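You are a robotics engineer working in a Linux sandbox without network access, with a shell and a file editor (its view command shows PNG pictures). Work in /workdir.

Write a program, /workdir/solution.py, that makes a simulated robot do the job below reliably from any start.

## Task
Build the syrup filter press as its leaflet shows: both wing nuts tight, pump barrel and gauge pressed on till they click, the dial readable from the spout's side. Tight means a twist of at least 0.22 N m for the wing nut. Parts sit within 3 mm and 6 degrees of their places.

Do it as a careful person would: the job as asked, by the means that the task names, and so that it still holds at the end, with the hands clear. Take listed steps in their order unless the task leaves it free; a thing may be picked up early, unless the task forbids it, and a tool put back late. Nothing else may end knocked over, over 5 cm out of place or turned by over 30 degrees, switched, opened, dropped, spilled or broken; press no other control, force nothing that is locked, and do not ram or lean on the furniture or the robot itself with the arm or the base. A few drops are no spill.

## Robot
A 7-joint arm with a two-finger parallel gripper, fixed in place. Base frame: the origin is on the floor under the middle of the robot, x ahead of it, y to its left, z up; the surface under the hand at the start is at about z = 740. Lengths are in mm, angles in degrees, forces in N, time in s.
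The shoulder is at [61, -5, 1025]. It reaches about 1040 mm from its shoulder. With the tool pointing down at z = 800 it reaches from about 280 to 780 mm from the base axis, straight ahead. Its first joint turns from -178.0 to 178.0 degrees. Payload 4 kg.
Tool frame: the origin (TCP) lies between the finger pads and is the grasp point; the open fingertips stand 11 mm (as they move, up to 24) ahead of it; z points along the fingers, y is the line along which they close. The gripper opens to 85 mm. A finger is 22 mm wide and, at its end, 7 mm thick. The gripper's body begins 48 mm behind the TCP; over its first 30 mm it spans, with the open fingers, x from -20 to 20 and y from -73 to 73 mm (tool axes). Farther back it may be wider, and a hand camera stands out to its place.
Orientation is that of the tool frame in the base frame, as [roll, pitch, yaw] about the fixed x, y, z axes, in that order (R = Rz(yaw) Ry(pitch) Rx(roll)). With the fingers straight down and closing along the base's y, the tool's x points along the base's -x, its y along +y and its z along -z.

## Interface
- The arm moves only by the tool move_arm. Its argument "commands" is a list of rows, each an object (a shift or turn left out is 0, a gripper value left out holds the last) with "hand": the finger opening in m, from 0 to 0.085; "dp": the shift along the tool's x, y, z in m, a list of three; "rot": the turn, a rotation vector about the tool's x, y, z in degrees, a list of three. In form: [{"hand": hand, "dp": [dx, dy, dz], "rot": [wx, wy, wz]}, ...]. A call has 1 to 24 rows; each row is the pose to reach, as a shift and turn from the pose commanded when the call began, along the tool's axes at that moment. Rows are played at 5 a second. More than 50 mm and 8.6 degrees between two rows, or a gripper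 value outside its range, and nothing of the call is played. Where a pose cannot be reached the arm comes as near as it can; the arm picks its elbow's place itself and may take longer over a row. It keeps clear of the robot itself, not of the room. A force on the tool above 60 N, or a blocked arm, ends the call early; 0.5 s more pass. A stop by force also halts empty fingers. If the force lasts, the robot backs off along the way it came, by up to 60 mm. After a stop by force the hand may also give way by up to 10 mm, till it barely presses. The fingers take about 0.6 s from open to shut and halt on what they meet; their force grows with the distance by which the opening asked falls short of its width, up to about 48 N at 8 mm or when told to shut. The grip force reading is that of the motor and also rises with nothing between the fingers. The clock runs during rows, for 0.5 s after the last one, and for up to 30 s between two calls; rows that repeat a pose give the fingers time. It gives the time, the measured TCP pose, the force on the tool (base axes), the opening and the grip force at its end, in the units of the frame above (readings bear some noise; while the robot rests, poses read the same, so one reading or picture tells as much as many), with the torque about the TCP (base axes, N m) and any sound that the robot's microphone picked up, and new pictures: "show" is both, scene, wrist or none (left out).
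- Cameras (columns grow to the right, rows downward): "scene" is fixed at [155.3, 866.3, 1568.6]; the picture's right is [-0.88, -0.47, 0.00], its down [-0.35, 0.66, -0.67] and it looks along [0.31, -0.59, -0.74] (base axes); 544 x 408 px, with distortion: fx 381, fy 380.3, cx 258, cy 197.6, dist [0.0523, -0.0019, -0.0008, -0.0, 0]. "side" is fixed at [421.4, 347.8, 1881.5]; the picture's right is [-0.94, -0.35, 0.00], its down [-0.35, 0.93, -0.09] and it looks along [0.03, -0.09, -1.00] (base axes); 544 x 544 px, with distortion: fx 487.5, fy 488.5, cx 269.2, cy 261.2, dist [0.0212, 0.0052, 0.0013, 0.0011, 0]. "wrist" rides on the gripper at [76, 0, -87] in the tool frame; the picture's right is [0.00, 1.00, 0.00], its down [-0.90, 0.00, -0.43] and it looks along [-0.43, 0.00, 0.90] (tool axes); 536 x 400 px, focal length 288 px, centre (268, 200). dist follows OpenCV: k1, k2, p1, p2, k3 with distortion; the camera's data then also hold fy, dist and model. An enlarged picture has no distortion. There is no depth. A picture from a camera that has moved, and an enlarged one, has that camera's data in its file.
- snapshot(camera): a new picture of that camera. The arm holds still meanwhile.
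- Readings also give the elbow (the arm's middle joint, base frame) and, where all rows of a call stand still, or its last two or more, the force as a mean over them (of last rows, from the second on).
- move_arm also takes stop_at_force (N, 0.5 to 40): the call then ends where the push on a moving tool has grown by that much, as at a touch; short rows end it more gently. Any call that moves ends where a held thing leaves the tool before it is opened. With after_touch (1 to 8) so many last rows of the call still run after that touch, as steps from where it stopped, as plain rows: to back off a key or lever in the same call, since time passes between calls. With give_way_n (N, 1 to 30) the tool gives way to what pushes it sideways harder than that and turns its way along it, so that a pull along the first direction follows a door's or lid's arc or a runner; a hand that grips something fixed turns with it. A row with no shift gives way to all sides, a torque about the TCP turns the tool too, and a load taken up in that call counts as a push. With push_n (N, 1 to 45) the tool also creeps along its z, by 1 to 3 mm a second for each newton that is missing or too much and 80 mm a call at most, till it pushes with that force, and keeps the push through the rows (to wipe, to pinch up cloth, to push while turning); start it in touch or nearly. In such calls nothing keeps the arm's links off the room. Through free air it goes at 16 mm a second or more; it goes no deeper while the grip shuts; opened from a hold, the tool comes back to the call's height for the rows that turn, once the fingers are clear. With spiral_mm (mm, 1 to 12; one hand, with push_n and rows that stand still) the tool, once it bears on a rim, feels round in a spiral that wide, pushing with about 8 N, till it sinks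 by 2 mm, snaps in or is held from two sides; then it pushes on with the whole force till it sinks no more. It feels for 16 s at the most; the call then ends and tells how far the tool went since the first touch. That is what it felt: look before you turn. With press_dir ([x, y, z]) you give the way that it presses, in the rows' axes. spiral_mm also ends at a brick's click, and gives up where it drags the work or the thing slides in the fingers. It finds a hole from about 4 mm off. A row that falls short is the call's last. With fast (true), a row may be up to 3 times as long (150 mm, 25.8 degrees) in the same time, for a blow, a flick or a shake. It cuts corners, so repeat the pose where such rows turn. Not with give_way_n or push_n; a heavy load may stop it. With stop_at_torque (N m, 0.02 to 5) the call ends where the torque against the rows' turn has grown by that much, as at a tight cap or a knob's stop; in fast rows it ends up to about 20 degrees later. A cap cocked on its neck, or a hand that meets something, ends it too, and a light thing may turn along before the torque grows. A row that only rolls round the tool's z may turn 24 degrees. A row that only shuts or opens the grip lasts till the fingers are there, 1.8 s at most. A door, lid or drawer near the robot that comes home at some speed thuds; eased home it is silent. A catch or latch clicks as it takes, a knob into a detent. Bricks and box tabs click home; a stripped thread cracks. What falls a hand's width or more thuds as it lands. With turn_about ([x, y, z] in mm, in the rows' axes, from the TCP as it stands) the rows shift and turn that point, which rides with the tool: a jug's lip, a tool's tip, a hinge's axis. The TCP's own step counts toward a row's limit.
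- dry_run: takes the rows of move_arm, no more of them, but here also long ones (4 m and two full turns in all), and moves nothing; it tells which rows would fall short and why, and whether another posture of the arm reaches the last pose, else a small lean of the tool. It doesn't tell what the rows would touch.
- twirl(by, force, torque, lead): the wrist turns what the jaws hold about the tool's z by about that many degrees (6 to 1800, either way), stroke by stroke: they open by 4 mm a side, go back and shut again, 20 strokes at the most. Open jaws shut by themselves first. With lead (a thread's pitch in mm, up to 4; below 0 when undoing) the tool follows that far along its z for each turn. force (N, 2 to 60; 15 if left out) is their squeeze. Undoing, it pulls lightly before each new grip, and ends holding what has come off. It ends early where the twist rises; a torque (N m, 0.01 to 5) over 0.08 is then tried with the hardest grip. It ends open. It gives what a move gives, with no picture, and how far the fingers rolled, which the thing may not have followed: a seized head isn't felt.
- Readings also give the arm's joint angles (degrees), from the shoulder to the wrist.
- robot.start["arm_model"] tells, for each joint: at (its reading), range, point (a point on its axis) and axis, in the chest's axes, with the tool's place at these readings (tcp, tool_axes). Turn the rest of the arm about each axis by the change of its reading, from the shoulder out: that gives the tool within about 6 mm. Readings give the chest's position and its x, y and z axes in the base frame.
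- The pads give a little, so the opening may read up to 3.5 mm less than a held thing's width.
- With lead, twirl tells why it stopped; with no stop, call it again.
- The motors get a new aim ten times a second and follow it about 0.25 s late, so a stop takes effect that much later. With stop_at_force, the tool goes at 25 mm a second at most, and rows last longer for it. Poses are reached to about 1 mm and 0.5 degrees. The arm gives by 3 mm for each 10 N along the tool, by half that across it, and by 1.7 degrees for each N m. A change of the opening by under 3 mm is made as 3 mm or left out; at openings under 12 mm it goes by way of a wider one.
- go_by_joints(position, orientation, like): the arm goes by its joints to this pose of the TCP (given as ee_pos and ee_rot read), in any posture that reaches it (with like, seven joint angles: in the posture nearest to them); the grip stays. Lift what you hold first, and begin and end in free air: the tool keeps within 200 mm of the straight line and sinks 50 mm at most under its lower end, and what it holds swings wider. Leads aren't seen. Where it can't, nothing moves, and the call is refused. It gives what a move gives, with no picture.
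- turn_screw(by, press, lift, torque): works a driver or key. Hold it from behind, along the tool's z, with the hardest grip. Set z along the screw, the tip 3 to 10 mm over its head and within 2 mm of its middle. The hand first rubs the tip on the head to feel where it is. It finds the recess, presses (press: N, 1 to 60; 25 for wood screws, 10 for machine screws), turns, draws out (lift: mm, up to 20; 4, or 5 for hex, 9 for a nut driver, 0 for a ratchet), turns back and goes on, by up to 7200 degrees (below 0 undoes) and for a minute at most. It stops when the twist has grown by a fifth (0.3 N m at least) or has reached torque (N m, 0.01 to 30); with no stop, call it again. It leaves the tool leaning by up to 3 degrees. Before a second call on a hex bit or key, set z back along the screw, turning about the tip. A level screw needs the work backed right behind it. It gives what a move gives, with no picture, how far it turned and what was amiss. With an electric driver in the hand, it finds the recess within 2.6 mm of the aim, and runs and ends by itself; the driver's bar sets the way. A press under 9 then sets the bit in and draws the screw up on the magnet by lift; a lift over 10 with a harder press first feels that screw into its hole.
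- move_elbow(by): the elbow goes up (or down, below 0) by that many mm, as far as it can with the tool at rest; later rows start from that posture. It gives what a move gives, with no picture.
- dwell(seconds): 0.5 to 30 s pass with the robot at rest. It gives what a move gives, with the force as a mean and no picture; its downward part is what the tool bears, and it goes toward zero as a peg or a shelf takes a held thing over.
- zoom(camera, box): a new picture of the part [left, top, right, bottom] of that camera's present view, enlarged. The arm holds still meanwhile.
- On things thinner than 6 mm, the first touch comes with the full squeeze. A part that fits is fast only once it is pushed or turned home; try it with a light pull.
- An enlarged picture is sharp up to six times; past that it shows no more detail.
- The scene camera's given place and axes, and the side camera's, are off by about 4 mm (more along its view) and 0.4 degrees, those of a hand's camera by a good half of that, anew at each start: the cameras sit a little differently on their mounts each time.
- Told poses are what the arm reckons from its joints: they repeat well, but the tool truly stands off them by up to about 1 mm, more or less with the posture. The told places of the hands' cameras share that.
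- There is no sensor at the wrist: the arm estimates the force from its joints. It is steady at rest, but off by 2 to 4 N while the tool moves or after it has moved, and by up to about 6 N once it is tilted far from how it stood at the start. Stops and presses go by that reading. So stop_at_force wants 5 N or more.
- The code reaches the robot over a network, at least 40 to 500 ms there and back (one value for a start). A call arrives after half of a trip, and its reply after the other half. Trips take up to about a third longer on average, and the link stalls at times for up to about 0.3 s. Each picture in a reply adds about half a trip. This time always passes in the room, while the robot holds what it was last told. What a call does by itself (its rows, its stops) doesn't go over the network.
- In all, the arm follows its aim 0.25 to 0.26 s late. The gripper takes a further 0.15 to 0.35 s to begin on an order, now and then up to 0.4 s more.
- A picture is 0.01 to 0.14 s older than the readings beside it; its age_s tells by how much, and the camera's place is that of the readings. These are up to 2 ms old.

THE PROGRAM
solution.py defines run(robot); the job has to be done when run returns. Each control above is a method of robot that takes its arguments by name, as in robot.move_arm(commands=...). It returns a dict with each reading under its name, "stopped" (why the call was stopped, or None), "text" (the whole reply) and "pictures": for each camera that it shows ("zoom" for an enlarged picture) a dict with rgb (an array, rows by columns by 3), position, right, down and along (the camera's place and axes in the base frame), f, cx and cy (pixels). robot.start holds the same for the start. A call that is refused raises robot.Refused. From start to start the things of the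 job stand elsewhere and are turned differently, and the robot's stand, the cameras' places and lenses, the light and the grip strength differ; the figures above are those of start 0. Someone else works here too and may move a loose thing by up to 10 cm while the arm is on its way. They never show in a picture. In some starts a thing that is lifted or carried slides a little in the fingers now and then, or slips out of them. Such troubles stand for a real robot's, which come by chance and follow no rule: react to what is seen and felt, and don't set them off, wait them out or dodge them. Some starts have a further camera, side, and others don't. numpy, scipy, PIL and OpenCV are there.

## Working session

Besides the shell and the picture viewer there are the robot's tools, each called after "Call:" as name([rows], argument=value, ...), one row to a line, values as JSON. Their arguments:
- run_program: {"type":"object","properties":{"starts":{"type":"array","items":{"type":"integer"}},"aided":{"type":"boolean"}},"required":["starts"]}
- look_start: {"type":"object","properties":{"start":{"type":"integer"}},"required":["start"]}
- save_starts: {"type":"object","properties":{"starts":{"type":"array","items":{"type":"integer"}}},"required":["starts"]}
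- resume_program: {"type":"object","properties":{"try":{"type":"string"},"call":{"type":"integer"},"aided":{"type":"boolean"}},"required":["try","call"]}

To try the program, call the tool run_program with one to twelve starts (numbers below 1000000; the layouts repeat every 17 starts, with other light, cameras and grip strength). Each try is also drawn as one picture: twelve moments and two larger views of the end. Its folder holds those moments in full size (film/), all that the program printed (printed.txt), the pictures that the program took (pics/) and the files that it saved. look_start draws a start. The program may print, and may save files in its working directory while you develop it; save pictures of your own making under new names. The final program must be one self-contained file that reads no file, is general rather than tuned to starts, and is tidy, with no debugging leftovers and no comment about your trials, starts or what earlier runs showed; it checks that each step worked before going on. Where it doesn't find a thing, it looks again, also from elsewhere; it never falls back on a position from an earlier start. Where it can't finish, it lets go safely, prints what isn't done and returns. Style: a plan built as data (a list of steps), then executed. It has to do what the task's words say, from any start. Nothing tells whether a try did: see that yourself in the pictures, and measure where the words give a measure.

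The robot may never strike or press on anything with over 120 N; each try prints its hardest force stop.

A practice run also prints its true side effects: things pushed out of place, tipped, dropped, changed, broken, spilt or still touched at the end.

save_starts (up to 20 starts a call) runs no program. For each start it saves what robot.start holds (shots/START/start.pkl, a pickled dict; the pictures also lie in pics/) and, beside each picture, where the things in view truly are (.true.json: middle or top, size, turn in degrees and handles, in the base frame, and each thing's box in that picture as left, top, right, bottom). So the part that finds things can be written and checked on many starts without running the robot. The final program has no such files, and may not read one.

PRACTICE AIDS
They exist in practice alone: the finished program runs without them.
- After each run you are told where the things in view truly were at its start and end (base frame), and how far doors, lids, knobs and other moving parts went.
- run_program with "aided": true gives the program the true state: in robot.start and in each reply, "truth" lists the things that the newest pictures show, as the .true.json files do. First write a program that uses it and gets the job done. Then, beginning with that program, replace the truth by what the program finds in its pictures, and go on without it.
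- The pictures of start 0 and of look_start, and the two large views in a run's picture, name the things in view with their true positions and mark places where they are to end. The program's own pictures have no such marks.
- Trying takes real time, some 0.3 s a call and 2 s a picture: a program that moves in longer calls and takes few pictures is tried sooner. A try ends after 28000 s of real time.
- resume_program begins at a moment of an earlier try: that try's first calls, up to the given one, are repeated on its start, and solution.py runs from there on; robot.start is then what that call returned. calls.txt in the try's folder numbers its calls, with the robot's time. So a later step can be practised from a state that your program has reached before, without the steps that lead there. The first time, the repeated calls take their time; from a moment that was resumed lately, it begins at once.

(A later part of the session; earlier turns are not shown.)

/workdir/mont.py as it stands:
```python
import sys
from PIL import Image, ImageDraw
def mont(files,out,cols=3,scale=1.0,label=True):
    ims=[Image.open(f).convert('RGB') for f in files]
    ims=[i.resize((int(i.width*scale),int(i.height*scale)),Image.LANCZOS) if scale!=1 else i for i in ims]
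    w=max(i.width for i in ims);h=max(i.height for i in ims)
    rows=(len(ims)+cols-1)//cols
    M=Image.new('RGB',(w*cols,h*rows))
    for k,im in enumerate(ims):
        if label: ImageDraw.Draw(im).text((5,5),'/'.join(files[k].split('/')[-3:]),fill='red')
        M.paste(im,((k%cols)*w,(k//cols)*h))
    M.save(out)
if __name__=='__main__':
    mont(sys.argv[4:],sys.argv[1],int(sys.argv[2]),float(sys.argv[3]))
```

Call:
run_program(starts=[0])

```text
start 0: the program ran to its end; ended at 77 s after 57 calls; force stops 0; side effects: none; picture: runs/005_start0/film.png
truly, at the start (base frame, mm): filter press stand middle [541.0, 213.0, 809.0], turned -4.0 degrees; filter pad middle [428.0, 647.0, 760.0], turned 0.0 degrees; open frame middle [361.0, 69.0, 764.0], turned -8.0 degrees; filter pad middle [428.0, 559.0, 760.0], turned 0.0 degrees; waffle plate middle [393.0, -110.0, 764.0], turned 7.0 degrees; filter pad middle [428.0, 471.0, 760.0], turned 0.0 degrees; open frame middle [566.0, -205.0, 757.0], turned -31.0 degrees; filter pad middle [428.0, 383.0, 760.0], turned 0.0 degrees; head plate middle [383.0, -23.0, 771.0], turned 7.0 degrees; pump plunger middle [616.0, -47.0, 792.0], turned 84.0 degrees; wing nut middle [576.0, 612.0, 755.0], turned -111.0 degrees; wing nut middle [558.0, 405.0, 757.0], turned -90.0 degrees; pump barrel middle [517.0, -88.0, 762.0], turned -88.0 degrees; pressure gauge middle [504.0, 63.0, 760.0], turned -83.0 degrees; press plate tray middle [430.0, -61.0, 750.0], turned -83.0 degrees
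truly, at the end (base frame, mm): filter press stand middle [541.0, 213.0, 809.0], turned -4.0 degrees; filter pad middle [428.0, 647.0, 760.0], turned 0.0 degrees; open frame middle [361.0, 69.0, 764.0], turned -8.0 degrees; filter pad middle [428.0, 559.0, 760.0], turned 0.0 degrees; waffle plate middle [393.0, -110.0, 764.0], turned 7.0 degrees; filter pad middle [428.0, 471.0, 760.0], turned 0.0 degrees; open frame middle [566.0, -205.0, 757.0], turned -31.0 degrees; filter pad middle [428.0, 383.0, 760.0], turned 0.0 degrees; head plate middle [383.0, -23.0, 771.0], turned 7.0 degrees; pump plunger middle [616.0, -47.0, 792.0], turned 84.0 degrees; wing nut middle [576.0, 612.0, 755.0], turned -111.0 degrees; wing nut middle [558.0, 405.0, 757.0], turned -90.0 degrees; pump barrel middle [517.0, -88.0, 762.0], turned -88.0 degrees; pressure gauge middle [504.0, 63.0, 760.0], turned -83.0 degrees; filter press leaflet middle [770.0, 207.0, 873.0], turned -94.0 degrees; press plate tray middle [430.0, -61.0, 750.0], turned -83.0 degrees
26.4, 41.9, 4.5, 87.5, -3.9, 50.6, -24.7]
touch 45.8 [540.6, 212.9, 814.1] [-179.9, -0.1, -4.0] F [-0.5, -1.1, 3.8] T [0.14, -0.06, 0.2] w 0.0 35.1 stopped in row 10: the force on the tool changed by as much as was asked; the commanded pose now lies on the row's line, as far along as the tool got [26.4, 43.3, 4.4, 88.0, -4.0, 48.8, -24.6]
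['clock: 45.8', 'ee_pos: [540.6, 212.9, 814.1]'] ['stopped', 'text', 'clock', 'ee_pos', 'ee_rot', 'contact_force', 'wrist_torque', 'width', 'finger_force', 'joint angles', 'elbow', "joints allow a turn about the tool's z of", 'chest position', 'chest axes', 'stopped in row 10', 'pictures']
dwell 46.8 [540.7, 213.0, 814.1] [-179.9, -0.1, -4.0] F [-0.4, -1.1, 3.3] T [0.14, -0.07, 0.2] w 0.0 35.6 None [26.4, 43.3, 4.4, 88.0, -4.0, 48.8, -24.6]
up1 47.6 [540.9, 212.9, 815.4] [-179.9, -0.1, -4.0] F [-0.4, -0.4, 2.0] T [0.0, -0.14, 0.11] w 0.0 35.5 None [26.4, 43.2, 4.4, 88.0, -4.0, 48.9, -24.6]
up1 48.3 [540.7, 212.9, 816.3] [-179.9, -0.1, -4.0] F [-1.5, -0.3, 1.5] T [0.01, -0.31, 0.08] w 0.0 35.6 None [26.4, 43.1, 4.4, 87.9, -4.0, 49.0, -24.6]
up1 49.1 [540.8, 212.9, 817.6] [-179.9, -0.1, -4.0] F [-1.3, 0.3, 0.8] T [-0.05, -0.27, 0.01] w 0.0 35.2 None [26.4, 43.0, 4.4, 87.8, -4.0, 49.2, -24.6]
up1 49.8 [541.2, 213.0, 818.5] [-179.9, -0.1, -4.0] F [-0.7, 0.2, 0.4] T [-0.01, -0.14, -0.06] w 0.0 35.2 None [26.4, 42.9, 4.4, 87.8, -4.0, 49.3, -24.6]
up10 50.6 [540.6, 212.8, 828.3] [-179.9, -0.2, -4.0] F [0.1, 0.5, -1.2] T [0.05, 0.02, -0.04] w 0.0 35.4 None [26.4, 42.0, 4.5, 87.5, -3.9, 50.5, -24.7]
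push 53.1 [540.7, 213.0, 814.3] [-179.9, -0.1, -4.0] F [-1.4, -1.6, 10.8] T [0.1, 0.24, 0.19] w 0.0 34.9 None [26.3, 43.3, 4.3, 87.9, -4.0, 48.8, -24.6]
clock: 53.1
ee_pos: [540.7, 213.0, 814.3]
ee_rot: [-179.9, -0.1, -4.0]
contact_force: [-1.4, -1.6, 10.8]
mean force: [-0.15, -0.78, 6.11]
wrist_torque: [0.1, 0.24, 0.19]
width: 0.0
finger_force: 34.9
joint angles: [26.3, 43.3, 4.3, 87.9, -4.0, 48.8, -24.6]
elbow: [321.0, 122.9, 1331.1]
joints allow 
push 55.7 [540.8, 213.1, 814.3] [-179.9, -0.1, -4.1] F [-3.5, -2.5, 19.2] T [0.04, 0.39, 0.19] w 0.0 35.7 None [26.3, 43.4, 4.4, 87.9, -4.0, 48.9, -24.6]
stay 56.5 [540.8, 213.1, 814.3] [-179.9, -0.1, -4.1] F [-4.3, -2.6, 18.4] T [0.01, 0.07, 0.17] w 0.0 35.9 None [26.3, 43.4, 4.3, 87.8, -4.0, 48.9, -24.6]
up10 57.2 [540.6, 213.0, 814.9] [-180.0, 0.0, -4.0] F [0.3, -0.4, 2.7] T [0.12, 0.08, 0.12] w 0.0 35.5 None [26.3, 43.2, 4.4, 87.9, -4.0, 48.9, -24.6]
no ik
no ik
no ik
74.91758275032043
```

```bash
cd /workdir; cat runs/005_start0/printed.txt | cut -c1-150; python3 mont.py v/m.png 3 1 runs/005_start0/pics/*zoom*.png
```

```text
j 8.5 err [-0.4  0.1 -0.3] [-0.27  0.07 -0.3 ] F [0.2, -1.4, 1.6] None -1.4
move 11.0 err [-0.3 -0.8  1.6] [ 0.3 -0.3  0.4] F [0.0, -0.9, 0.4] None 3.9
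 dwell 12.0 err [-0.3 -0.8  1.8] [ 0.3 -0.3  0.4] F [0.0, -0.9, 0.5] None 3.9
 dwell 13.6 err [-0.3 -0.8  1.7] [ 0.3 -0.3  0.4] F [0.0, -0.9, 0.5] None 3.9
 corr 15.1 err [-0.2  0.8  0.6] [ 0.1  0.1 -0. ] F [-0.5, -1.3, 2.6] None 3.9
 corr 15.9 err [-0.2  0.7 -1.2] [ 0.1  0.1 -0.1] F [0.7, -0.1, 3.2] None 3.9
move 17.1 err [-0.4 -1.1  1.2] [ 0.1  0.1 -0.1] F [-0.8, 0.3, 1.0] None 3.4
 dwell 18.1 err [-0.7 -1.3  0.7] [-0.1  0.  -0.1] F [0.4, 0.3, 0.6] None 3.5
 dwell 19.7 err [-0.7 -1.3  0.7] [-0.1  0.  -0.1] F [0.5, 0.3, 0.6] None 3.5
 corr 20.5 err [-0.1 -0.1 -0.5] [-0.1  0.  -0.1] F [0.7, 0.0, 2.1] None 3.5
 corr 21.2 err [0.8 0.4 0.7] [-0.   0.  -0.1] F [0.4, -0.9, 1.0] None 3.5
move 22.4 err [-0.6 -0.1 -0.2] [ 0.  -0.1  0.4] F [-0.8, -1.8, 0.8] None 3.7
 dwell 23.4 err [-0.5  0.1 -0.3] [-0.1 -0.   0.4] F [-0.4, -1.9, 1.3] None 3.7
 dwell 25.0 err [-0.5  0.1 -0.3] [0.  0.  0.4] F [-0.5, -1.9, 1.2] None 3.7
 corr 25.8 err [-0.5  0.1 -0.3] [ 0.  -0.  -0.1] F [-0.9, -1.5, 1.8] None 3.8
 corr 26.5 err [ 1.1 -0.2 -0.4] [ 0.  -0.  -0.1] F [0.0, -1.5, 2.1] None 3.8
move 28.3 err [-0.5 -0.3  1. ] [ 0.21  0.19 -0.  ] F [0.0, 0.3, 0.8] None 5.2
 dwell 29.3 err [-0.3  0.1  0.4] [0.01 0.1  0.  ] F [0.2, -0.7, 1.4] None 5.3
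 dwell 30.9 err [-0.3  0.1  0.5] [0.01 0.1  0.  ] F [0.2, -0.7, 1.4] None 5.3
 corr 31.6 err [-0.3  0.1  0.5] [0.01 0.1  0.  ] F [0.2, -0.7, 1.4] None 5.3
 corr 32.4 err [ 1.  -0.1 -0.6] [0.01 0.1  0.  ] F [-0.4, -0.1, 1.6] None 5.3
 35.3 [541.2, 213.1, 835.3] [-179.9, -0.1, -4.1] F [-0.7, -0.7, 1.0] T [0.06, -0.06, 0.08] w 0.0 35.4 None [26.4, 41.5, 4.5, 86.9, -3.9, 51.7, -24.7]
touch 38.5 [540.7, 213.1, 814.1] [-180.0, -0.1, -4.0] F [1.5, -1.8, 2.9] T [0.31, 0.25, 0.11] w 0.0 35.5 stopped in row 13: the force on the tool chan
['clock: 38.5', 'ee_pos: [540.7, 213.1, 814.1]'] ['stopped', 'text', 'clock', 'ee_pos', 'ee_rot', 'contact_force', 'wrist_torque', 'width', 'finger_fo
dwell 39.5 [540.9, 213.2, 814.1] [-179.9, -0.1, -4.0] F [1.9, -1.6, 2.3] T [0.32, 0.25, 0.11] w 0.0 35.4 None [26.4, 43.3, 4.4, 88.0, -4.0, 48.8, -24.
up1 40.2 [540.9, 213.2, 815.1] [-179.9, -0.1, -4.0] F [1.5, -1.3, 1.2] T [0.27, 0.21, 0.07] w 0.0 35.6 None [26.4, 43.2, 4.4, 88.0, -4.0, 48.9, -24.6]
up1 41.0 [541.0, 213.0, 816.3] [-179.9, -0.1, -4.0] F [1.2, -1.1, 1.3] T [0.23, 0.16, 0.06] w 0.0 35.3 None [26.4, 43.1, 4.4, 87.9, -4.0, 49.0, -24.6]
up1 41.8 [540.9, 213.2, 817.5] [-179.9, -0.1, -4.0] F [0.9, -1.8, 1.3] T [0.35, 0.12, 0.01] w 0.0 35.2 None [26.4, 43.0, 4.4, 87.8, -4.0, 49.2, -24.6]
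up1 42.5 [540.9, 213.1, 818.6] [-179.9, -0.1, -4.0] F [2.4, -1.9, 0.8] T [0.33, 0.34, -0.06] w 0.0 35.4 None [26.4, 42.9, 4.4, 87.8, -4.0, 49.3, -24.6
up10 43.3 [540.4, 213.0, 828.9] [-179.9, -0.1, -4.0] F [0.0, -1.7, 0.4] T [0.35, 0.07, -0.09] w 0.0 35.7 None [26.4, 41.9, 4.5, 87.5, -3.9, 50.6, -24.
touch 45.8 [540.6, 212.9, 814.1] [-179.9, -0.1, -4.0] F [-0.5, -1.1, 3.8] T [0.14, -0.06, 0.2] w 0.0 35.1 stopped in row 10: the force on the tool cha
['clock: 45.8', 'ee_pos: [540.6, 212.9, 814.1]'] ['stopped', 'text', 'clock', 'ee_pos', 'ee_rot', 'contact_force', 'wrist_torque', 'width', 'finger_fo
dwell 46.8 [540.7, 213.0, 814.1] [-179.9, -0.1, -4.0] F [-0.4, -1.1, 3.3] T [0.14, -0.07, 0.2] w 0.0 35.6 None [26.4, 43.3, 4.4, 88.0, -4.0, 48.8, -24
up1 47.6 [540.9, 212.9, 815.4] [-179.9, -0.1, -4.0] F [-0.4, -0.4, 2.0] T [0.0, -0.14, 0.11] w 0.0 35.5 None [26.4, 43.2, 4.4, 88.0, -4.0, 48.9, -24.6
up1 48.3 [540.7, 212.9, 816.3] [-179.9, -0.1, -4.0] F [-1.5, -0.3, 1.5] T [0.01, -0.31, 0.08] w 0.0 35.6 None [26.4, 43.1, 4.4, 87.9, -4.0, 49.0, -24.
up1 49.1 [540.8, 212.9, 817.6] [-179.9, -0.1, -4.0] F [-1.3, 0.3, 0.8] T [-0.05, -0.27, 0.01] w 0.0 35.2 None [26.4, 43.0, 4.4, 87.8, -4.0, 49.2, -24.
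up1 49.8 [541.2, 213.0, 818.5] [-179.9, -0.1, -4.0] F [-0.7, 0.2, 0.4] T [-0.01, -0.14, -0.06] w 0.0 35.2 None [26.4, 42.9, 4.4, 87.8, -4.0, 49.3, -24
up10 50.6 [540.6, 212.8, 828.3] [-179.9, -0.2, -4.0] F [0.1, 0.5, -1.2] T [0.05, 0.02, -0.04] w 0.0 35.4 None [26.4, 42.0, 4.5, 87.5, -3.9, 50.5, -24.
push 53.1 [540.7, 213.0, 814.3] [-179.9, -0.1, -4.0] F [-1.4, -1.6, 10.8] T [0.1, 0.24, 0.19] w 0.0 34.9 None [26.3, 43.3, 4.3, 87.9, -4.0, 48.8, -24.
clock: 53.1
ee_pos: [540.7, 213.0, 814.3]
ee_rot: [-179.9, -0.1, -4.0]
contact_force: [-1.4, -1.6, 10.8]
mean force: [-0.15, -0.78, 6.11]
wrist_torque: [0.1, 0.24, 0.19]
width: 0.0
finger_force: 34.9
joint angles: [26.3, 43.3, 4.3, 87.9, -4.0, 48.8, -24.6]
elbow: [321.0, 122.9, 1331.1]
joints allow 
push 55.7 [540.8, 213.1, 814.3] [-179.9, -0.1, -4.1] F [-3.5, -2.5, 19.2] T [0.04, 0.39, 0.19] w 0.0 35.7 None [26.3, 43.4, 4.4, 87.9, -4.0, 48.9, -24
stay 56.5 [540.8, 213.1, 814.3] [-179.9, -0.1, -4.1] F [-4.3, -2.6, 18.4] T [0.01, 0.07, 0.17] w 0.0 35.9 None [26.3, 43.4, 4.3, 87.8, -4.0, 48.9, -24
up10 57.2 [540.6, 213.0, 814.9] [-180.0, 0.0, -4.0] F [0.3, -0.4, 2.7] T [0.12, 0.08, 0.12] w 0.0 35.5 None [26.3, 43.2, 4.4, 87.9, -4.0, 48.9, -24.6]
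no ik
no ik
no ik
74.91758275032043
```

View /workdir/v/m.png

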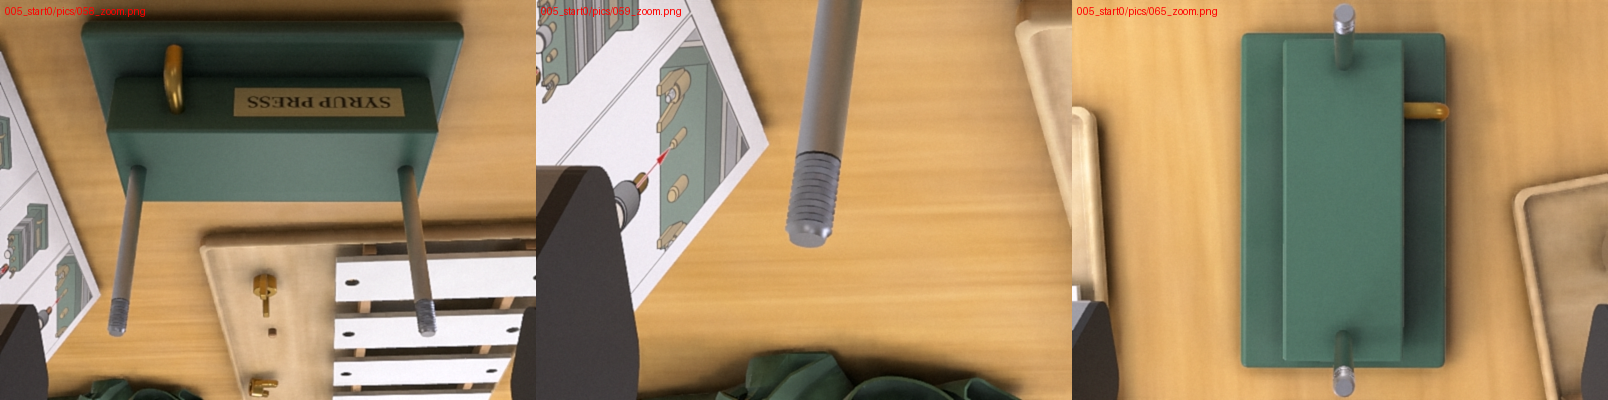

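```bash
mkdir -p /workdir/src && cd /workdir && cat > src/a_base.py <<'E'
"""Builds the syrup filter press: finds the parts with the hand camera, then works through PLAN."""
from dataclasses import dataclass, field

import cv2
import numpy as np
from scipy.spatial import ConvexHull
from scipy.spatial.transform import Rotation

# Lengths are in mm and angles in degrees. A pose is a 4 x 4 matrix in the base frame.

UP = np.array([0.0, 0.0, 1.0])


class Trouble(Exception):
    """A step did not work out; it may be tried again."""


# ---------------------------------------------------------------- poses

def pose(place=(0, 0, 0), turn=None):
    result = np.eye(4)
    result[:3, 3] = place
    if turn is not None:
        result[:3, :3] = turn
    return result


def shift(x=0.0, y=0.0, z=0.0):
    return pose((x, y, z))


def spin(x=0.0, y=0.0, z=0.0):
    """A turn by a rotation vector."""
    return pose(turn=Rotation.from_rotvec([x, y, z], degrees=True).as_matrix())


def inverse(frame):
    return pose(-frame[:3, :3].T @ frame[:3, 3], frame[:3, :3].T)


def carry(frame, points):
    return np.asarray(points, float) @ frame[:3, :3].T + frame[:3, 3]


def turn_of(frame):
    return Rotation.from_matrix(frame[:3, :3]).as_rotvec(degrees=True)


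def heading(vector):
    return np.degrees(np.arctan2(vector[1], vector[0]))


def angle(a, b):
    return np.degrees(np.arccos(np.clip(unit(a) @ unit(b), -1, 1)))


def wrap(degrees):
    return (degrees + 180) % 360 - 180


def length(vector):
    return np.linalg.norm(vector, axis=-1)


def unit(vector):
    return np.asarray(vector, float) / np.maximum(length(vector), 1e-9)[..., None]


def between(a, b, share):
    """The pose at that share of the way from a to b."""
    turn = spin(*share * turn_of(inverse(a) @ b))
    return pose(a[:3, 3] + share * (b[:3, 3] - a[:3, 3]), (a @ turn)[:3, :3])


FINGERS_DOWN = spin(y=180)


def downward(place, yaw, lean=0.0):
    """A tool pose with the tool's x toward yaw; a lean above 0 raises the camera's side."""
    return pose(place) @ spin(z=yaw + 180) @ spin(y=lean) @ FINGERS_DOWN @ spin(y=-2 * lean)
E
python3 - <<'E'
import sys; sys.path.insert(0,'/workdir/src')
from a_base import *
np.set_printoptions(precision=2,suppress=True)
print(downward((0,0,0),0,30)); print(downward((0,0,0),90,0))
E
```

```text
[[ 0.87 -0.   -0.5   0.  ]
 [-0.   -1.    0.    0.  ]
 [-0.5   0.   -0.87  0.  ]
 [ 0.    0.    0.    1.  ]]
[[ 0.  1. -0.  0.]
 [ 1. -0. -0.  0.]
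 [-0.  0. -1.  0.]
 [ 0.  0.  0.  1.]]
```

```bash
cd /workdir && df -h . | tail -1 && python3 - <<'E'
s=open('src/a_base.py').read()
i=s.index('FINGERS_DOWN')
s=s[:i]+'''def downward(place, yaw, lean=0.0):
    """A tool pose with the camera's side toward yaw; a lean above 0 raises that side."""
    return pose(place) @ spin(z=yaw) @ spin(y=-lean) @ spin(x=180)
'''
open('src/a_base.py','w').write(s)
E
cat > src/c_kin.py <<'E'


# ---------------------------------------------------------------- the arm's joints

class Chain:
    """Forward and inverse kinematics from the robot's arm model, for many poses at once."""

    def __init__(self, start):
        model = start["arm_model"]
        chest = pose(start["chest position"], np.transpose(start["chest axes"]))
        self.at = np.array(model["at"])
        self.low, self.high = np.transpose(model["range"])
        self.low[5] = 0.0  # the wrist always bends the same way
        self.points = carry(chest, model["point"])
        self.axes = unit(np.array(model["axis"]) @ chest[:3, :3].T)
        self.tool = chest @ pose(model["tcp"], Rotation.from_matrix(np.transpose(model["tool_axes"])).as_matrix())
        self.foot = self.points[0] * [1, 1, 0]

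    def forward(self, joints):
        """Tool poses, and a point and the direction of each joint's axis."""
        joints = np.atleast_2d(joints)
        frames = np.tile(np.eye(4), (len(joints), 1, 1))
        step = frames.copy()
        points, axes = [], []
        for point, axis, turn in zip(self.points, self.axes, np.radians(joints - self.at).T):
            points.append(frames[:, :3, :3] @ point + frames[:, :3, 3])
            axes.append(frames[:, :3, :3] @ axis)
            step[:, :3, :3] = Rotation.from_rotvec(turn[:, None] * axis).as_matrix()
            step[:, :3, 3] = point - step[:, :3, :3] @ point
            frames = frames @ step
        return frames @ self.tool, np.stack(points, 1), np.stack(axes, 1)

    def solve(self, tools, swivel=0.0):
        """Joint angles with the third joint at swivel, and how far each set is from its limits."""
        tools = np.reshape(tools, (-1, 4, 4))
        wrists = tools[:, :3, 3] - 310 * tools[:, :3, 2] - self.foot
        bearing = np.degrees(np.arctan2(wrists[:, 1], wrists[:, 0]))
        joints = np.tile([0.0, 35, swivel, 85, 0, 60, 0], (len(tools), 1))
        joints[:, 0] = bearing + 0.7 * swivel
        joints[:, 6] = np.degrees(np.arctan2(tools[:, 1, 1], tools[:, 0, 1])) + 90 - bearing
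        free = [0, 1, 3, 4, 5, 6]
        for _ in range(40):
            reached, points, axes = self.forward(joints)
            turn = Rotation.from_matrix(tools[:, :3, :3] @ reached[:, :3, :3].transpose(0, 2, 1)).as_rotvec()
            miss = np.hstack([(tools - reached)[:, :3, 3] / 300, turn])
            if np.abs(miss).max() < 2e-4:
                break
            levers = np.cross(axes, reached[:, None, :3, 3] - points) / 300
            slopes = np.concatenate([levers, axes], 2)[:, free]
            normal = slopes @ slopes.transpose(0, 2, 1) + 1e-3 * np.eye(6)
            step = np.degrees(np.linalg.solve(normal, slopes @ miss[..., None])[..., 0])
            joints[:, free] += step / np.maximum(1, np.abs(step).max(1, keepdims=True) / 25)
            joints[:, 3] = np.maximum(joints[:, 3], 3)
            flipped = joints[:, 5] < 0
            joints[flipped, 4:] = joints[flipped, 4:] * [1, -1, 1] + [180, 0, 180]
        joints = wrap(joints)
        margin = np.minimum(joints - self.low, self.high - joints).min(1)
        return joints, np.where(length(miss) < 0.005, margin, -99.0)
E
cat > /tmp/t.py <<'E'
import pickle,time
exec(open('src/a_base.py').read()+open('src/c_kin.py').read())
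np.set_printoptions(precision=1,suppress=True,linewidth=150)
K=Chain(pickle.load(open('shots/0/start.pkl','rb')))
for r in (280,350,500,650,750,830):
  for z in (760,950):
    for lean in (0,-25,25,65,85):
        T=[downward((60+r,0,z),y,lean) for y in range(0,360,15)]
        t=time.time(); q,m=K.solve(T); dt=time.time()-t
        print(r,z,lean,''.join('#' if x>15 else '+' if x>5 else '.' if x>-90 else ' ' for x in m),'%.3f'%dt,end=' | ')
    print()
E
python3 /tmp/t.py
```

```text
/dev/vda        252G  1.5G   80G   2% /
280 760 0 ++++++++++++.+++++++++++ 0.002 | 280 760 -25 ######++.........++##### 0.004 | 280 760 25 ......+++++...+++++..... 0.004 | 280 760 65 ....+...............+... 0.014 | 280 760 85 ..+#+...............+#+. 0.014 | 
280 950 0 ###########+.+########## 0.002 | 280 950 -25 ########+++...+++####### 0.002 | 280 950 25 ..+++#####+...+#####+++. 0.002 | 280 950 65   ..+++++++...+++++++..  0.013 | 280 950 85   ....+++.......+++....  0.013 | 
350 760 0 ###########+.+########## 0.002 | 350 760 -25 ########++.....++####### 0.003 | 350 760 25 ....+####++...++####+... 0.003 | 350 760 65 ...++..++++...++++..++.. 0.005 | 350 760 85 ..+#+..++.......++..+#+. 0.011 | 
350 950 0 ###########+.+########## 0.001 | 350 950 -25 ##########++.++######### 0.002 | 350 950 25 +++#######+...+#######++ 0.002 | 350 950 65  ...+###+.......+###+... 0.013 | 350 950 85  ....+++.........+++.... 0.013 | 
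500 760 0 ###########+.+########## 0.001 | 500 760 -25 ###########+.+########## 0.003 | 500 760 25 .+########+...+########+ 0.003 | 500 760 65 .++.+###+       +###+.++ 0.013 | 500 760 85 ..#+.+#.         .#+.+#. 0.013 | 
500 950 0 ###########+.+########## 0.001 | 500 950 -25 ++##########.##########+ 0.002 | 500 950 25 ###########+.+########## 0.002 | 500 950 65 ..+####+..     ..+####+. 0.013 | 500 950 85 ....+#+..       ..+#+... 0.013 | 
650 760 0 ###########+.+########## 0.001 | 650 760 -25     ########.########    0.013 | 650 760 25 +########       ######## 0.013 | 650 760 65 ...####           ####.. 0.013 | 650 760 85 ...+##             ##+.. 0.013 | 
650 950 0 ###########+.+########## 0.002 | 650 950 -25      +######.######+     0.013 | 650 950 25 #######+         +###### 0.013 | 650 950 65 .+####+           +####+ 0.013 | 650 950 85 ..+###.           .###+. 0.013 | 
750 760 0                          0.012 | 750 760 -25        +####.####+       0.012 | 750 760 25 #####+             +#### 0.012 | 750 760 65 ..###               ###. 0.012 | 750 760 85 ..+##               ##+. 0.013 | 
750 950 0                          0.013 | 750 950 -25         ####.####        0.013 | 750 950 25 #####               #### 0.013 | 750 950 65 .####+             +#### 0.013 | 750 950 85 ..###               ###. 0.013 | 
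830 760 0                          0.013 | 830 760 -25           ##.##          0.012 | 830 760 25 ###                   ## 0.013 | 830 760 65 .+##                 ##+ 0.013 | 830 760 85 ..##                 ##. 0.014 | 
830 950 0                          0.014 | 830 950 -25            ...           0.015 | 830 950 25 +.                     . 0.016 | 830 950 65 .###+               +### 0.016 | 830 950 85 .+##+               +##+ 0.015 | 
```

```bash
cd /workdir && cat > e4.py <<'E'
import pickle,time
MOUNT=pose((76,0,-87),np.array([[0,-.902,-.4319],[1,0,0],[0,-.4319,.902]]))
class A:
    def __init__(s,robot):
        s.robot=robot; s.r=robot.start; s.K=Chain(s.r); s.hand=.085; s.pics=[]; s.truth={}
        s.note(s.r)
    def note(s,r):
        if 'ee_pos' in r: s.r=r
        for t in r.get('truth') or []: s.truth[(t['name'],tuple(t['centre']))]=t
        return r
    @property
    def T(s): return pose(s.r['ee_pos'],Rotation.from_euler('xyz',s.r['ee_rot'],degrees=True).as_matrix())
    def play(s,path,**k):
        pts=[]; last=s.T
        for T in path:
            n=int(np.ceil(max(length((T-last)[:3,3])/47,length(turn_of(inverse(last)@T))/8,.01)))
            pts+=[between(last,T,(i+1)/n) for i in range(n)]; last=T
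        for i in range(0,len(pts),24):
            B=inverse(s.T if i==0 else pts[i-1])
            s.note(s.robot.move_arm(commands=[dict(hand=s.hand,dp=list((B@T)[:3,3]/1000),rot=list(turn_of(B@T))) for T in pts[i:i+24]],**k))
            if s.r['stopped']: print(s.r['stopped'])
    def travel(s,T,h=950):
        a=s.T.copy(); a[2,3]=max(a[2,3],h); b=T.copy(); b[2,3]=max(b[2,3],h)
        (q0,q1),m=s.K.solve([a,b]); q0=np.array(s.r['joint angles']) if m[0]<0 else q0
        if m[1]<0: print('unreachable'); return False
        F=s.K.forward(np.linspace(q0,q1,200))[0]
        path=[a]
        for i,f in enumerate(F[1:],1):
            if length((f-path[-1])[:3,3])>46 or length(turn_of(inverse(path[-1])@f))>7.8: path.append(F[i-1])
        s.play(path+[b,T]); return True
    def zoom(s,box,tag):
        p=s.note(s.robot.zoom(camera='wrist',box=[float(x) for x in box]))['pictures']['zoom']
        p=dict(p); p['png']=cv2.imencode('.png',p.pop('rgb'))[1]; p.update(tag=tag,tool=s.T,width=s.r['width'],joints=s.r['joint angles']); s.pics.append(p)
    def at(s,P,size,tag):
        q=carry(inverse(s.T@MOUNT),P); u=268+288.4*q[0]/q[2]; v=200+288.4*q[1]/q[2]
        h=min(max(288.4*size/q[2]/2,33.4),200); w=h*1.34
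        u=np.clip(u,w,536-w); v=np.clip(v,h,400-h); s.zoom([u-w,v-h,u+w,v+h],tag)
    def look(s,P,yaws,h,leans=(0,15,-15,30)):
        for lean in leans:
            Ts=[downward(P,y,lean)@shift(z=-h) for y in yaws]
            q,m=s.K.solve(Ts); q2,m2=s.K.solve([shift(z=max(0,950-T[2,3]))@T for T in Ts]); m=np.minimum(m,m2)
            c=np.where(m>8,np.abs(q-s.r['joint angles']).max(1),1e9)
            if c.min()<1e8: return s.travel(Ts[c.argmin()])
        print('no look',P)
def run(robot):
    t0=time.time(); a=A(robot)
    azs=[-50,-20,10,40,70,100]
    if a.r['joint angles'][0]>25: azs=azs[::-1]
    for i,az in enumerate(azs):
        T=pose(a.K.foot)@spin(z=az)@downward((480,0,1200),0,25.6)
        if i==0:
            a.note(robot.go_by_joints(position=list(T[:3,3]),orientation=list(Rotation.from_matrix(T[:3,:3]).as_euler('xyz',degrees=True)),like=list(a.K.solve(T)[0][0])))
        else: a.travel(T)
        a.zoom([120,0,416,221],'survey'); a.zoom([150,190,386,366],'survey')
    things=list(a.truth.values())
    things.sort(key=lambda t:heading(t['centre']),reverse=azs[-1]>0)
    npad=0
    for t in things:
        P=np.array(t['centre']); n=t['name']
        if 'tray' in n or 'leaflet' in n: continue
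        if n=='filter pad':
            npad+=1
            if npad in(2,3): continue
        if 'stand' in n:
            for k,y in enumerate((0,90,180)):
                if a.look(P,[t['yaw']+y],150,(0,)): a.at(P-[0,0,20],230,(n,t['centre']))
        elif t['size'][0]>100:
            if a.look(P,[t['yaw'],t['yaw']+180],150): a.at(P,200,(n,t['centre']))
        else:
            if a.look(P,np.arange(0,360,30),150): a.at(P,150 if 'pump' in n else 90,(n,t['centre']))
    pickle.dump(dict(pics=a.pics,truth=things,start={k:v for k,v in robot.start.items() if k not in ('scene','side','wrist','pictures')}),open('data.pkl','wb'))
    print(len(things),round(time.time()-t0),a.r['joint angles'])
E
cat src/a_base.py src/c_kin.py e4.py > solution.py
```

```text
(no output)
```

Call:
run_program(starts=[0,3,6,13], aided=true)

```text
start 0: the program ran to its end; ended at 58 s after 46 calls; force stops 0; side effects: none; picture: runs/006_start0/film.png
truly, at the start (base frame, mm): filter press stand middle [541.0, 213.0, 809.0], turned -4.0 degrees; filter pad middle [428.0, 647.0, 760.0], turned 0.0 degrees; open frame middle [361.0, 69.0, 764.0], turned -8.0 degrees; filter pad middle [428.0, 559.0, 760.0], turned 0.0 degrees; waffle plate middle [393.0, -110.0, 764.0], turned 7.0 degrees; filter pad middle [428.0, 471.0, 760.0], turned 0.0 degrees; open frame middle [566.0, -205.0, 757.0], turned -31.0 degrees; filter pad middle [428.0, 383.0, 760.0], turned 0.0 degrees; head plate middle [383.0, -23.0, 771.0], turned 7.0 degrees; pump plunger middle [616.0, -47.0, 792.0], turned 84.0 degrees; wing nut middle [576.0, 612.0, 755.0], turned -111.0 degrees; wing nut middle [558.0, 405.0, 757.0], turned -90.0 degrees; pump barrel middle [517.0, -88.0, 762.0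], turned -88.0 degrees; pressure gauge middle [504.0, 63.0, 760.0], turned -83.0 degrees; press plate tray middle [430.0, -61.0, 750.0], turned -83.0 degrees
truly, at the end (base frame, mm): filter press stand middle [541.0, 213.0, 809.0], turned -4.0 degrees; filter pad middle [428.0, 647.0, 760.0], turned 0.0 degrees; open frame middle [361.0, 69.0, 764.0], turned -8.0 degrees; filter pad middle [428.0, 559.0, 760.0], turned 0.0 degrees; waffle plate middle [393.0, -110.0, 764.0], turned 7.0 degrees; filter pad middle [428.0, 471.0, 760.0], turned 0.0 degrees; open frame middle [566.0, -205.0, 757.0], turned -31.0 degrees; filter pad middle [428.0, 383.0, 760.0], turned 0.0 degrees; head plate middle [383.0, -23.0, 771.0], turned 7.0 degrees; pump plunger middle [616.0, -47.0, 792.0], turned 84.0 degrees; wing nut middle [576.0, 612.0, 755.0], turned -111.0 degrees; wing nut middle [558.0, 405.0, 757.0], turned -90.0 degrees; pump barrel middle [517.0, -88.0, 762.0], turned -88.0 degrees; pressure gauge middle [504.0, 63.0, 760.0], turned -83.0 degrees; press plate tray middle [430.0, -61.0, 750.0], turned -83.0 degrees
15 67 [-36.4, 41.6, -26.0, 76.3, 18.2, 66.2, -22.2]

start 3: the program crashed; ended at 0 s after 1 calls; force stops 0; side effects: none; picture: runs/006_start3/film.png
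truly, at the start (base frame, mm): filter press stand middle [365.0, 502.0, 809.0], turned -123.0 degrees; filter pad middle [22.0, 725.0, 760.0], turned 45.0 degrees; open frame middle [425.0, 310.0, 764.0], turned 44.0 degrees; filter pad middle [84.0, 663.0, 760.0], turned 45.0 degrees; waffle plate middle [548.0, 183.0, 764.0], turned 44.0 degrees; filter pad middle [146.0, 600.0, 760.0], turned 45.0 degrees; open frame middle [586.0, 88.0, 763.0], turned -142.0 degrees; filter pad middle [208.0, 538.0, 760.0], turned 45.0 degrees; head plate middle [486.0, 247.0, 771.0], turned 44.0 degrees; pump plunger middle [672.0, 279.0, 799.0], turned 122.0 degrees; wing nut middle [253.0, 795.0, 749.0], turned 29.0 degrees; wing nut middle [285.0, 646.0, 757.0], turned -45.0 degrees; pump barrel middle [714.0, 337.0, 756.0], turned -51.0 degrees; pressure gauge middle [559.0, 374.0, 760.0], turned -73.0 degrees; filter pad tray middle [145.0, 661.0, 749.0], turned -45.0 degrees
truly, at the end (base frame, mm): filter press stand middle [365.0, 502.0, 809.0], turned -123.0 degrees; filter pad middle [22.0, 725.0, 760.0], turned 45.0 degrees; open frame middle [425.0, 310.0, 764.0], turned 44.0 degrees; filter pad middle [84.0, 663.0, 760.0], turned 45.0 degrees; waffle plate middle [548.0, 183.0, 764.0], turned 44.0 degrees; filter pad middle [146.0, 600.0, 760.0], turned 45.0 degrees; open frame middle [586.0, 88.0, 763.0], turned -142.0 degrees; filter pad middle [208.0, 538.0, 760.0], turned 45.0 degrees; head plate middle [486.0, 247.0, 771.0], turned 44.0 degrees; pump plunger middle [672.0, 279.0, 799.0], turned 122.0 degrees; wing nut middle [253.0, 795.0, 749.0], turned 29.0 degrees; wing nut middle [285.0, 646.0, 757.0], turned -45.0 degrees; pump barrel middle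 [714.0, 337.0, 756.0], turned -51.0 degrees; pressure gauge middle [559.0, 374.0, 760.0], turned -73.0 degrees; filter pad tray middle [145.0, 661.0, 749.0], turned -45.0 degrees
Traceback (most recent call last):
  File "solution.py", line 187, in run
    a.note(robot.go_by_joints(position=list(T[:3,3]),orientation=list(Rotation.from_matrix(T[:3,:3]).as_euler('xyz',degrees=True)),like=list(a.K.solve(T)[0][0])))
           ~~~~~~~~~~~~~~~~~~^^^^^^^^^^^^^^^^^^^^^^^^^^^^^^^^^^^^^^^^^^^^^^^^^^^^^^^^^^^^^^^^^^^^^^^^^^^^^^^^^^^^^^^^^^^^^^^^^^^^^^^^^^^^^^^^^^^^^^^^^^^^^^^^^^^^
Refused: it found no way there; nothing moved

start 6: the program ran to its end; ended at 71 s after 46 calls; force stops 0; side effects: none; picture: runs/006_start6/film.png
truly, at the start (base frame, mm): filter press stand middle [481.0, 81.0, 809.0], turned -83.0 degrees; filter pad middle [428.0, 497.0, 760.0], turned 0.0 degrees; open frame middle [430.0, -85.0, 764.0], turned 0.0 degrees; filter pad middle [428.0, 409.0, 760.0], turned 0.0 degrees; waffle plate middle [430.0, -261.0, 764.0], turned 0.0 degrees; filter pad middle [428.0, 321.0, 760.0], turned 0.0 degrees; open frame middle [528.0, -378.0, 760.0], turned -1.0 degrees; filter pad middle [428.0, 233.0, 760.0], turned 0.0 degrees; head plate middle [430.0, -173.0, 771.0], turned 0.0 degrees; pump plunger middle [647.0, -143.0, 792.0], turned -167.0 degrees; wing nut middle [565.0, 399.0, 755.0], turned 106.0 degrees; wing nut middle [558.0, 230.0, 755.0], turned 32.0 degrees; pump barrel middle [580.0, -263.0, 786.0], turned 163.0 degrees; pressure gauge middle [560.0, -78.0, 760.0], turned -142.0 degrees; press plate tray middle [472.0, -218.0, 750.0], turned -90.0 degrees
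truly, at the end (base frame, mm): filter press stand middle [481.0, 81.0, 809.0], turned -83.0 degrees; filter pad middle [428.0, 497.0, 760.0], turned 0.0 degrees; open frame middle [430.0, -85.0, 764.0], turned 0.0 degrees; filter pad middle [428.0, 409.0, 760.0], turned 0.0 degrees; waffle plate middle [430.0, -261.0, 764.0], turned 0.0 degrees; filter pad middle [428.0, 321.0, 760.0], turned 0.0 degrees; open frame middle [528.0, -378.0, 760.0], turned -1.0 degrees; filter pad middle [428.0, 233.0, 760.0], turned 0.0 degrees; head plate middle [430.0, -173.0, 771.0], turned 0.0 degrees; pump plunger middle [647.0, -143.0, 792.0], turned -167.0 degrees; wing nut middle [565.0, 399.0, 755.0], turned 106.0 degrees; wing nut middle [558.0, 230.0, 755.0], turned 32.0 degrees; pump barrel middle [580.0, -263.0, 786.0], turned 163.0 degrees; pressure gauge middle [560.0, -78.0, 760.0], turned -142.0 degrees; press plate tray middle [472.0, -218.0, 750.0], turned -90.0 degrees
16 77 [-55.0, 51.1, -37.9, 61.3, 29.8, 76.2, 20.3]

start 13: the program ran to its end; ended at 60 s after 47 calls; force stops 0; side effects: none; picture: runs/006_start13/film.png
truly, at the start (base frame, mm): filter press stand middle [532.0, 168.0, 809.0], turned -16.0 degrees; filter pad middle [478.0, 597.0, 760.0], turned 0.0 degrees; open frame middle [420.0, 23.0, 764.0], turned 3.0 degrees; filter pad middle [478.0, 509.0, 760.0], turned 0.0 degrees; waffle plate middle [394.0, -148.0, 762.0], turned -175.0 degrees; filter pad middle [478.0, 421.0, 760.0], turned 0.0 degrees; open frame middle [438.0, -285.0, 760.0], turned -12.0 degrees; filter pad middle [478.0, 333.0, 760.0], turned 0.0 degrees; head plate middle [425.0, -65.0, 771.0], turned 3.0 degrees; pump plunger middle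 [696.0, -75.0, 792.0], turned -142.0 degrees; wing nut middle [697.0, 492.0, 749.0], turned -167.0 degrees; wing nut middle [608.0, 355.0, 757.0], turned -90.0 degrees; pump barrel middle [555.0, -130.0, 762.0], turned 126.0 degrees; pressure gauge middle [551.0, 13.0, 760.0], turned -87.0 degrees; press plate tray middle [469.0, -107.0, 750.0], turned -87.0 degrees; filter press leaflet middle [789.0, 191.0, 873.0], turned -94.0 degrees
truly, at the end (base frame, mm): filter press stand middle [532.0, 168.0, 809.0], turned -16.0 degrees; filter pad middle [478.0, 597.0, 760.0], turned 0.0 degrees; open frame middle [420.0, 23.0, 764.0], turned 3.0 degrees; filter pad middle [478.0, 509.0, 760.0], turned 0.0 degrees; waffle plate middle [394.0, -148.0, 762.0], turned -175.0 degrees; filter pad middle [478.0, 421.0, 760.0], turned 0.0 degrees; open frame middle [438.0, -285.0, 760.0], turned -12.0 degrees; filter pad middle [478.0, 333.0, 760.0], turned 0.0 degrees; head plate middle [425.0, -65.0, 771.0], turned 3.0 degrees; pump plunger middle [696.0, -75.0, 792.0], turned -142.0 degrees; wing nut middle [697.0, 492.0, 749.0], turned -167.0 degrees; wing nut middle [608.0, 355.0, 757.0], turned -90.0 degrees; pump barrel middle [555.0, -130.0, 762.0], turned 126.0 degrees; pressure gauge middle [551.0, 13.0, 760.0], turned -87.0 degrees; press plate tray middle [469.0, -107.0, 750.0], turned -87.0 degrees
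16 68 [-63.5, 36.9, -42.7, 92.0, 27.5, 62.0, 1.4]
```

```bash
cd /workdir; ls runs
```

```text
002_start0
003_start0
004_start0
005_start0
006_start0
006_start13
006_start3
006_start6
```

```bash
cd /workdir && python3 - <<'E'
import pickle,cv2,numpy as np
d=pickle.load(open('runs/006_start6/data.pkl','rb'))
for p in d['pics'][::1]:
    if p['tag']!='survey' or p['f']<600: print(str(p['tag'])[:18],p['joints'])
ims=[cv2.resize(cv2.imdecode(p['png'],1)[...,::-1],None,fx=.6,fy=.6,interpolation=cv2.INTER_AREA) for p in d['pics']]
while len(ims)%5: ims.append(ims[0]*0)
ims=[cv2.resize(i,(322,240)) for i in ims]
cv2.imwrite('v/m.png',np.vstack([np.hstack(ims[i:i+5]) for i in range(0,len(ims),5)]))
E
```

```text
survey [-45.1, 4.4, 5.8, 79.3, -0.9, 70.7, 0.8]
survey [-27.0, 4.9, -7.8, 78.8, 1.2, 70.8, -0.9]
survey [-14.9, 5.7, -27.9, 78.4, 3.6, 70.8, -2.5]
survey [5.3, 7.2, -40.5, 77.9, 7.1, 71.1, -5.2]
survey [26.2, 8.9, -52.2, 77.6, 10.0, 71.6, -7.8]
survey [42.5, 16.4, -78.2, 77.7, 24.2, 74.3, -18.0]
('filter pad', [42 [39.2, 53.0, -36.0, 56.2, 28.7, 78.0, -69.1]
('wing nut', [565. [26.4, 57.0, -35.0, 47.7, 29.3, 81.9, -51.8]
('filter pad', [42 [4.5, 32.5, -42.2, 99.2, 24.9, 58.5, -55.7]
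('wing nut', [558. [4.5, 45.3, -39.3, 75.2, 28.7, 69.4, -45.3]
('filter press sta [-5.1, 22.6, -21.8, 97.2, 9.3, 61.5, -102.7]
('filter press sta [-19.7, 27.9, -44.7, 95.9, 21.1, 65.1, -23.7]
('filter press sta [-30.5, 38.0, -68.4, 95.6, 37.0, 72.6, 51.5]
('pressure gauge', [-32.2, 40.1, -40.2, 84.8, 26.9, 65.2, -12.8]
('open frame', [43 [-45.2, 25.3, -43.9, 109.5, 21.9, 53.8, -9.3]
('pump plunger', [ [-26.8, 48.6, -31.6, 57.0, 23.5, 79.8, -29.6]
('head plate', [43 [-56.3, 28.4, -44.5, 103.9, 23.7, 57.1, 2.2]
('pump barrel', [5 [-44.3, 47.9, -39.0, 63.2, 28.4, 77.9, 9.2]
('waffle plate', [ [-62.8, 34.1, -42.6, 95.8, 25.7, 60.5, 12.1]
('open frame', [52 [-55.0, 51.1, -37.9, 61.3, 29.8, 76.2, 20.3]
```

View /workdir/v/m.png

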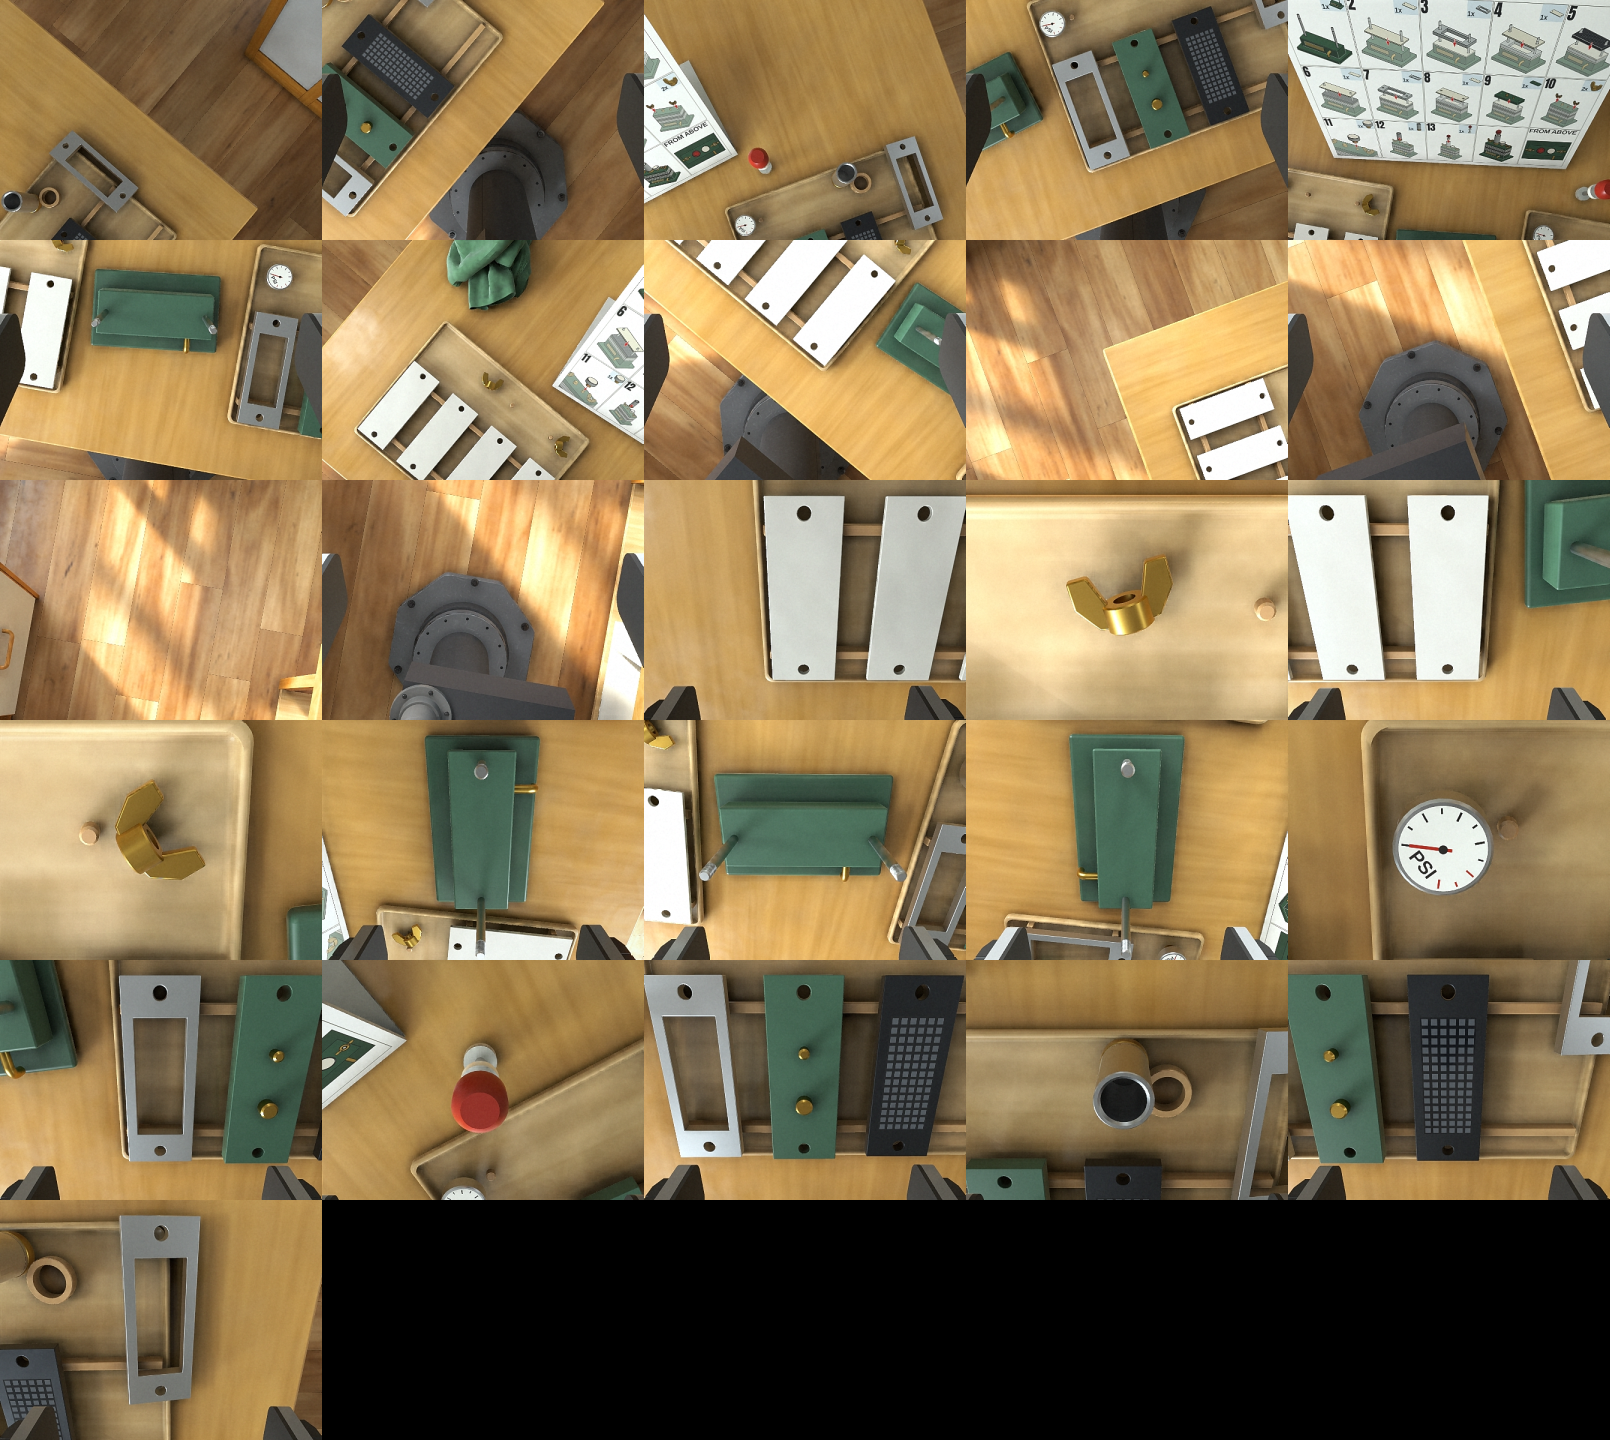

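```bash
cd /workdir && python3 - <<'E'
s=open('e4.py').read()
s=s.replace("azs=[-50,-20,10,40,70,100]","azs=[-45,-13,20,52,85]").replace("downward((480,0,1200),0,25.6)","downward((560,0,1170),0,20)").replace("[150,190,386,366]","[135,185,401,383.5]")
s=s.replace("""    things=list(a.truth.values())""","""    c=a.r['clock']; j=a.r['joint angles']; a.note(robot.move_elbow(by=200)); print(round(a.r['clock']-c,1),j[2],a.r['joint angles'][2])
    things=list(a.truth.values())""")
s=s.replace("""        elif t['size'][0]>100:""","""            a.zoom([60,225,220,344.4],'finger'); a.zoom([316,225,476,344.4],'finger')
        elif t['size'][0]>100:""")
s=s.replace("round(time.time()-t0),a.r['joint angles']","round(time.time()-t0),a.r['joint angles'][2]")
open('e4.py','w').write(s)
E
cat src/a_base.py src/c_kin.py e4.py > solution.py
```

```text
(no output)
```

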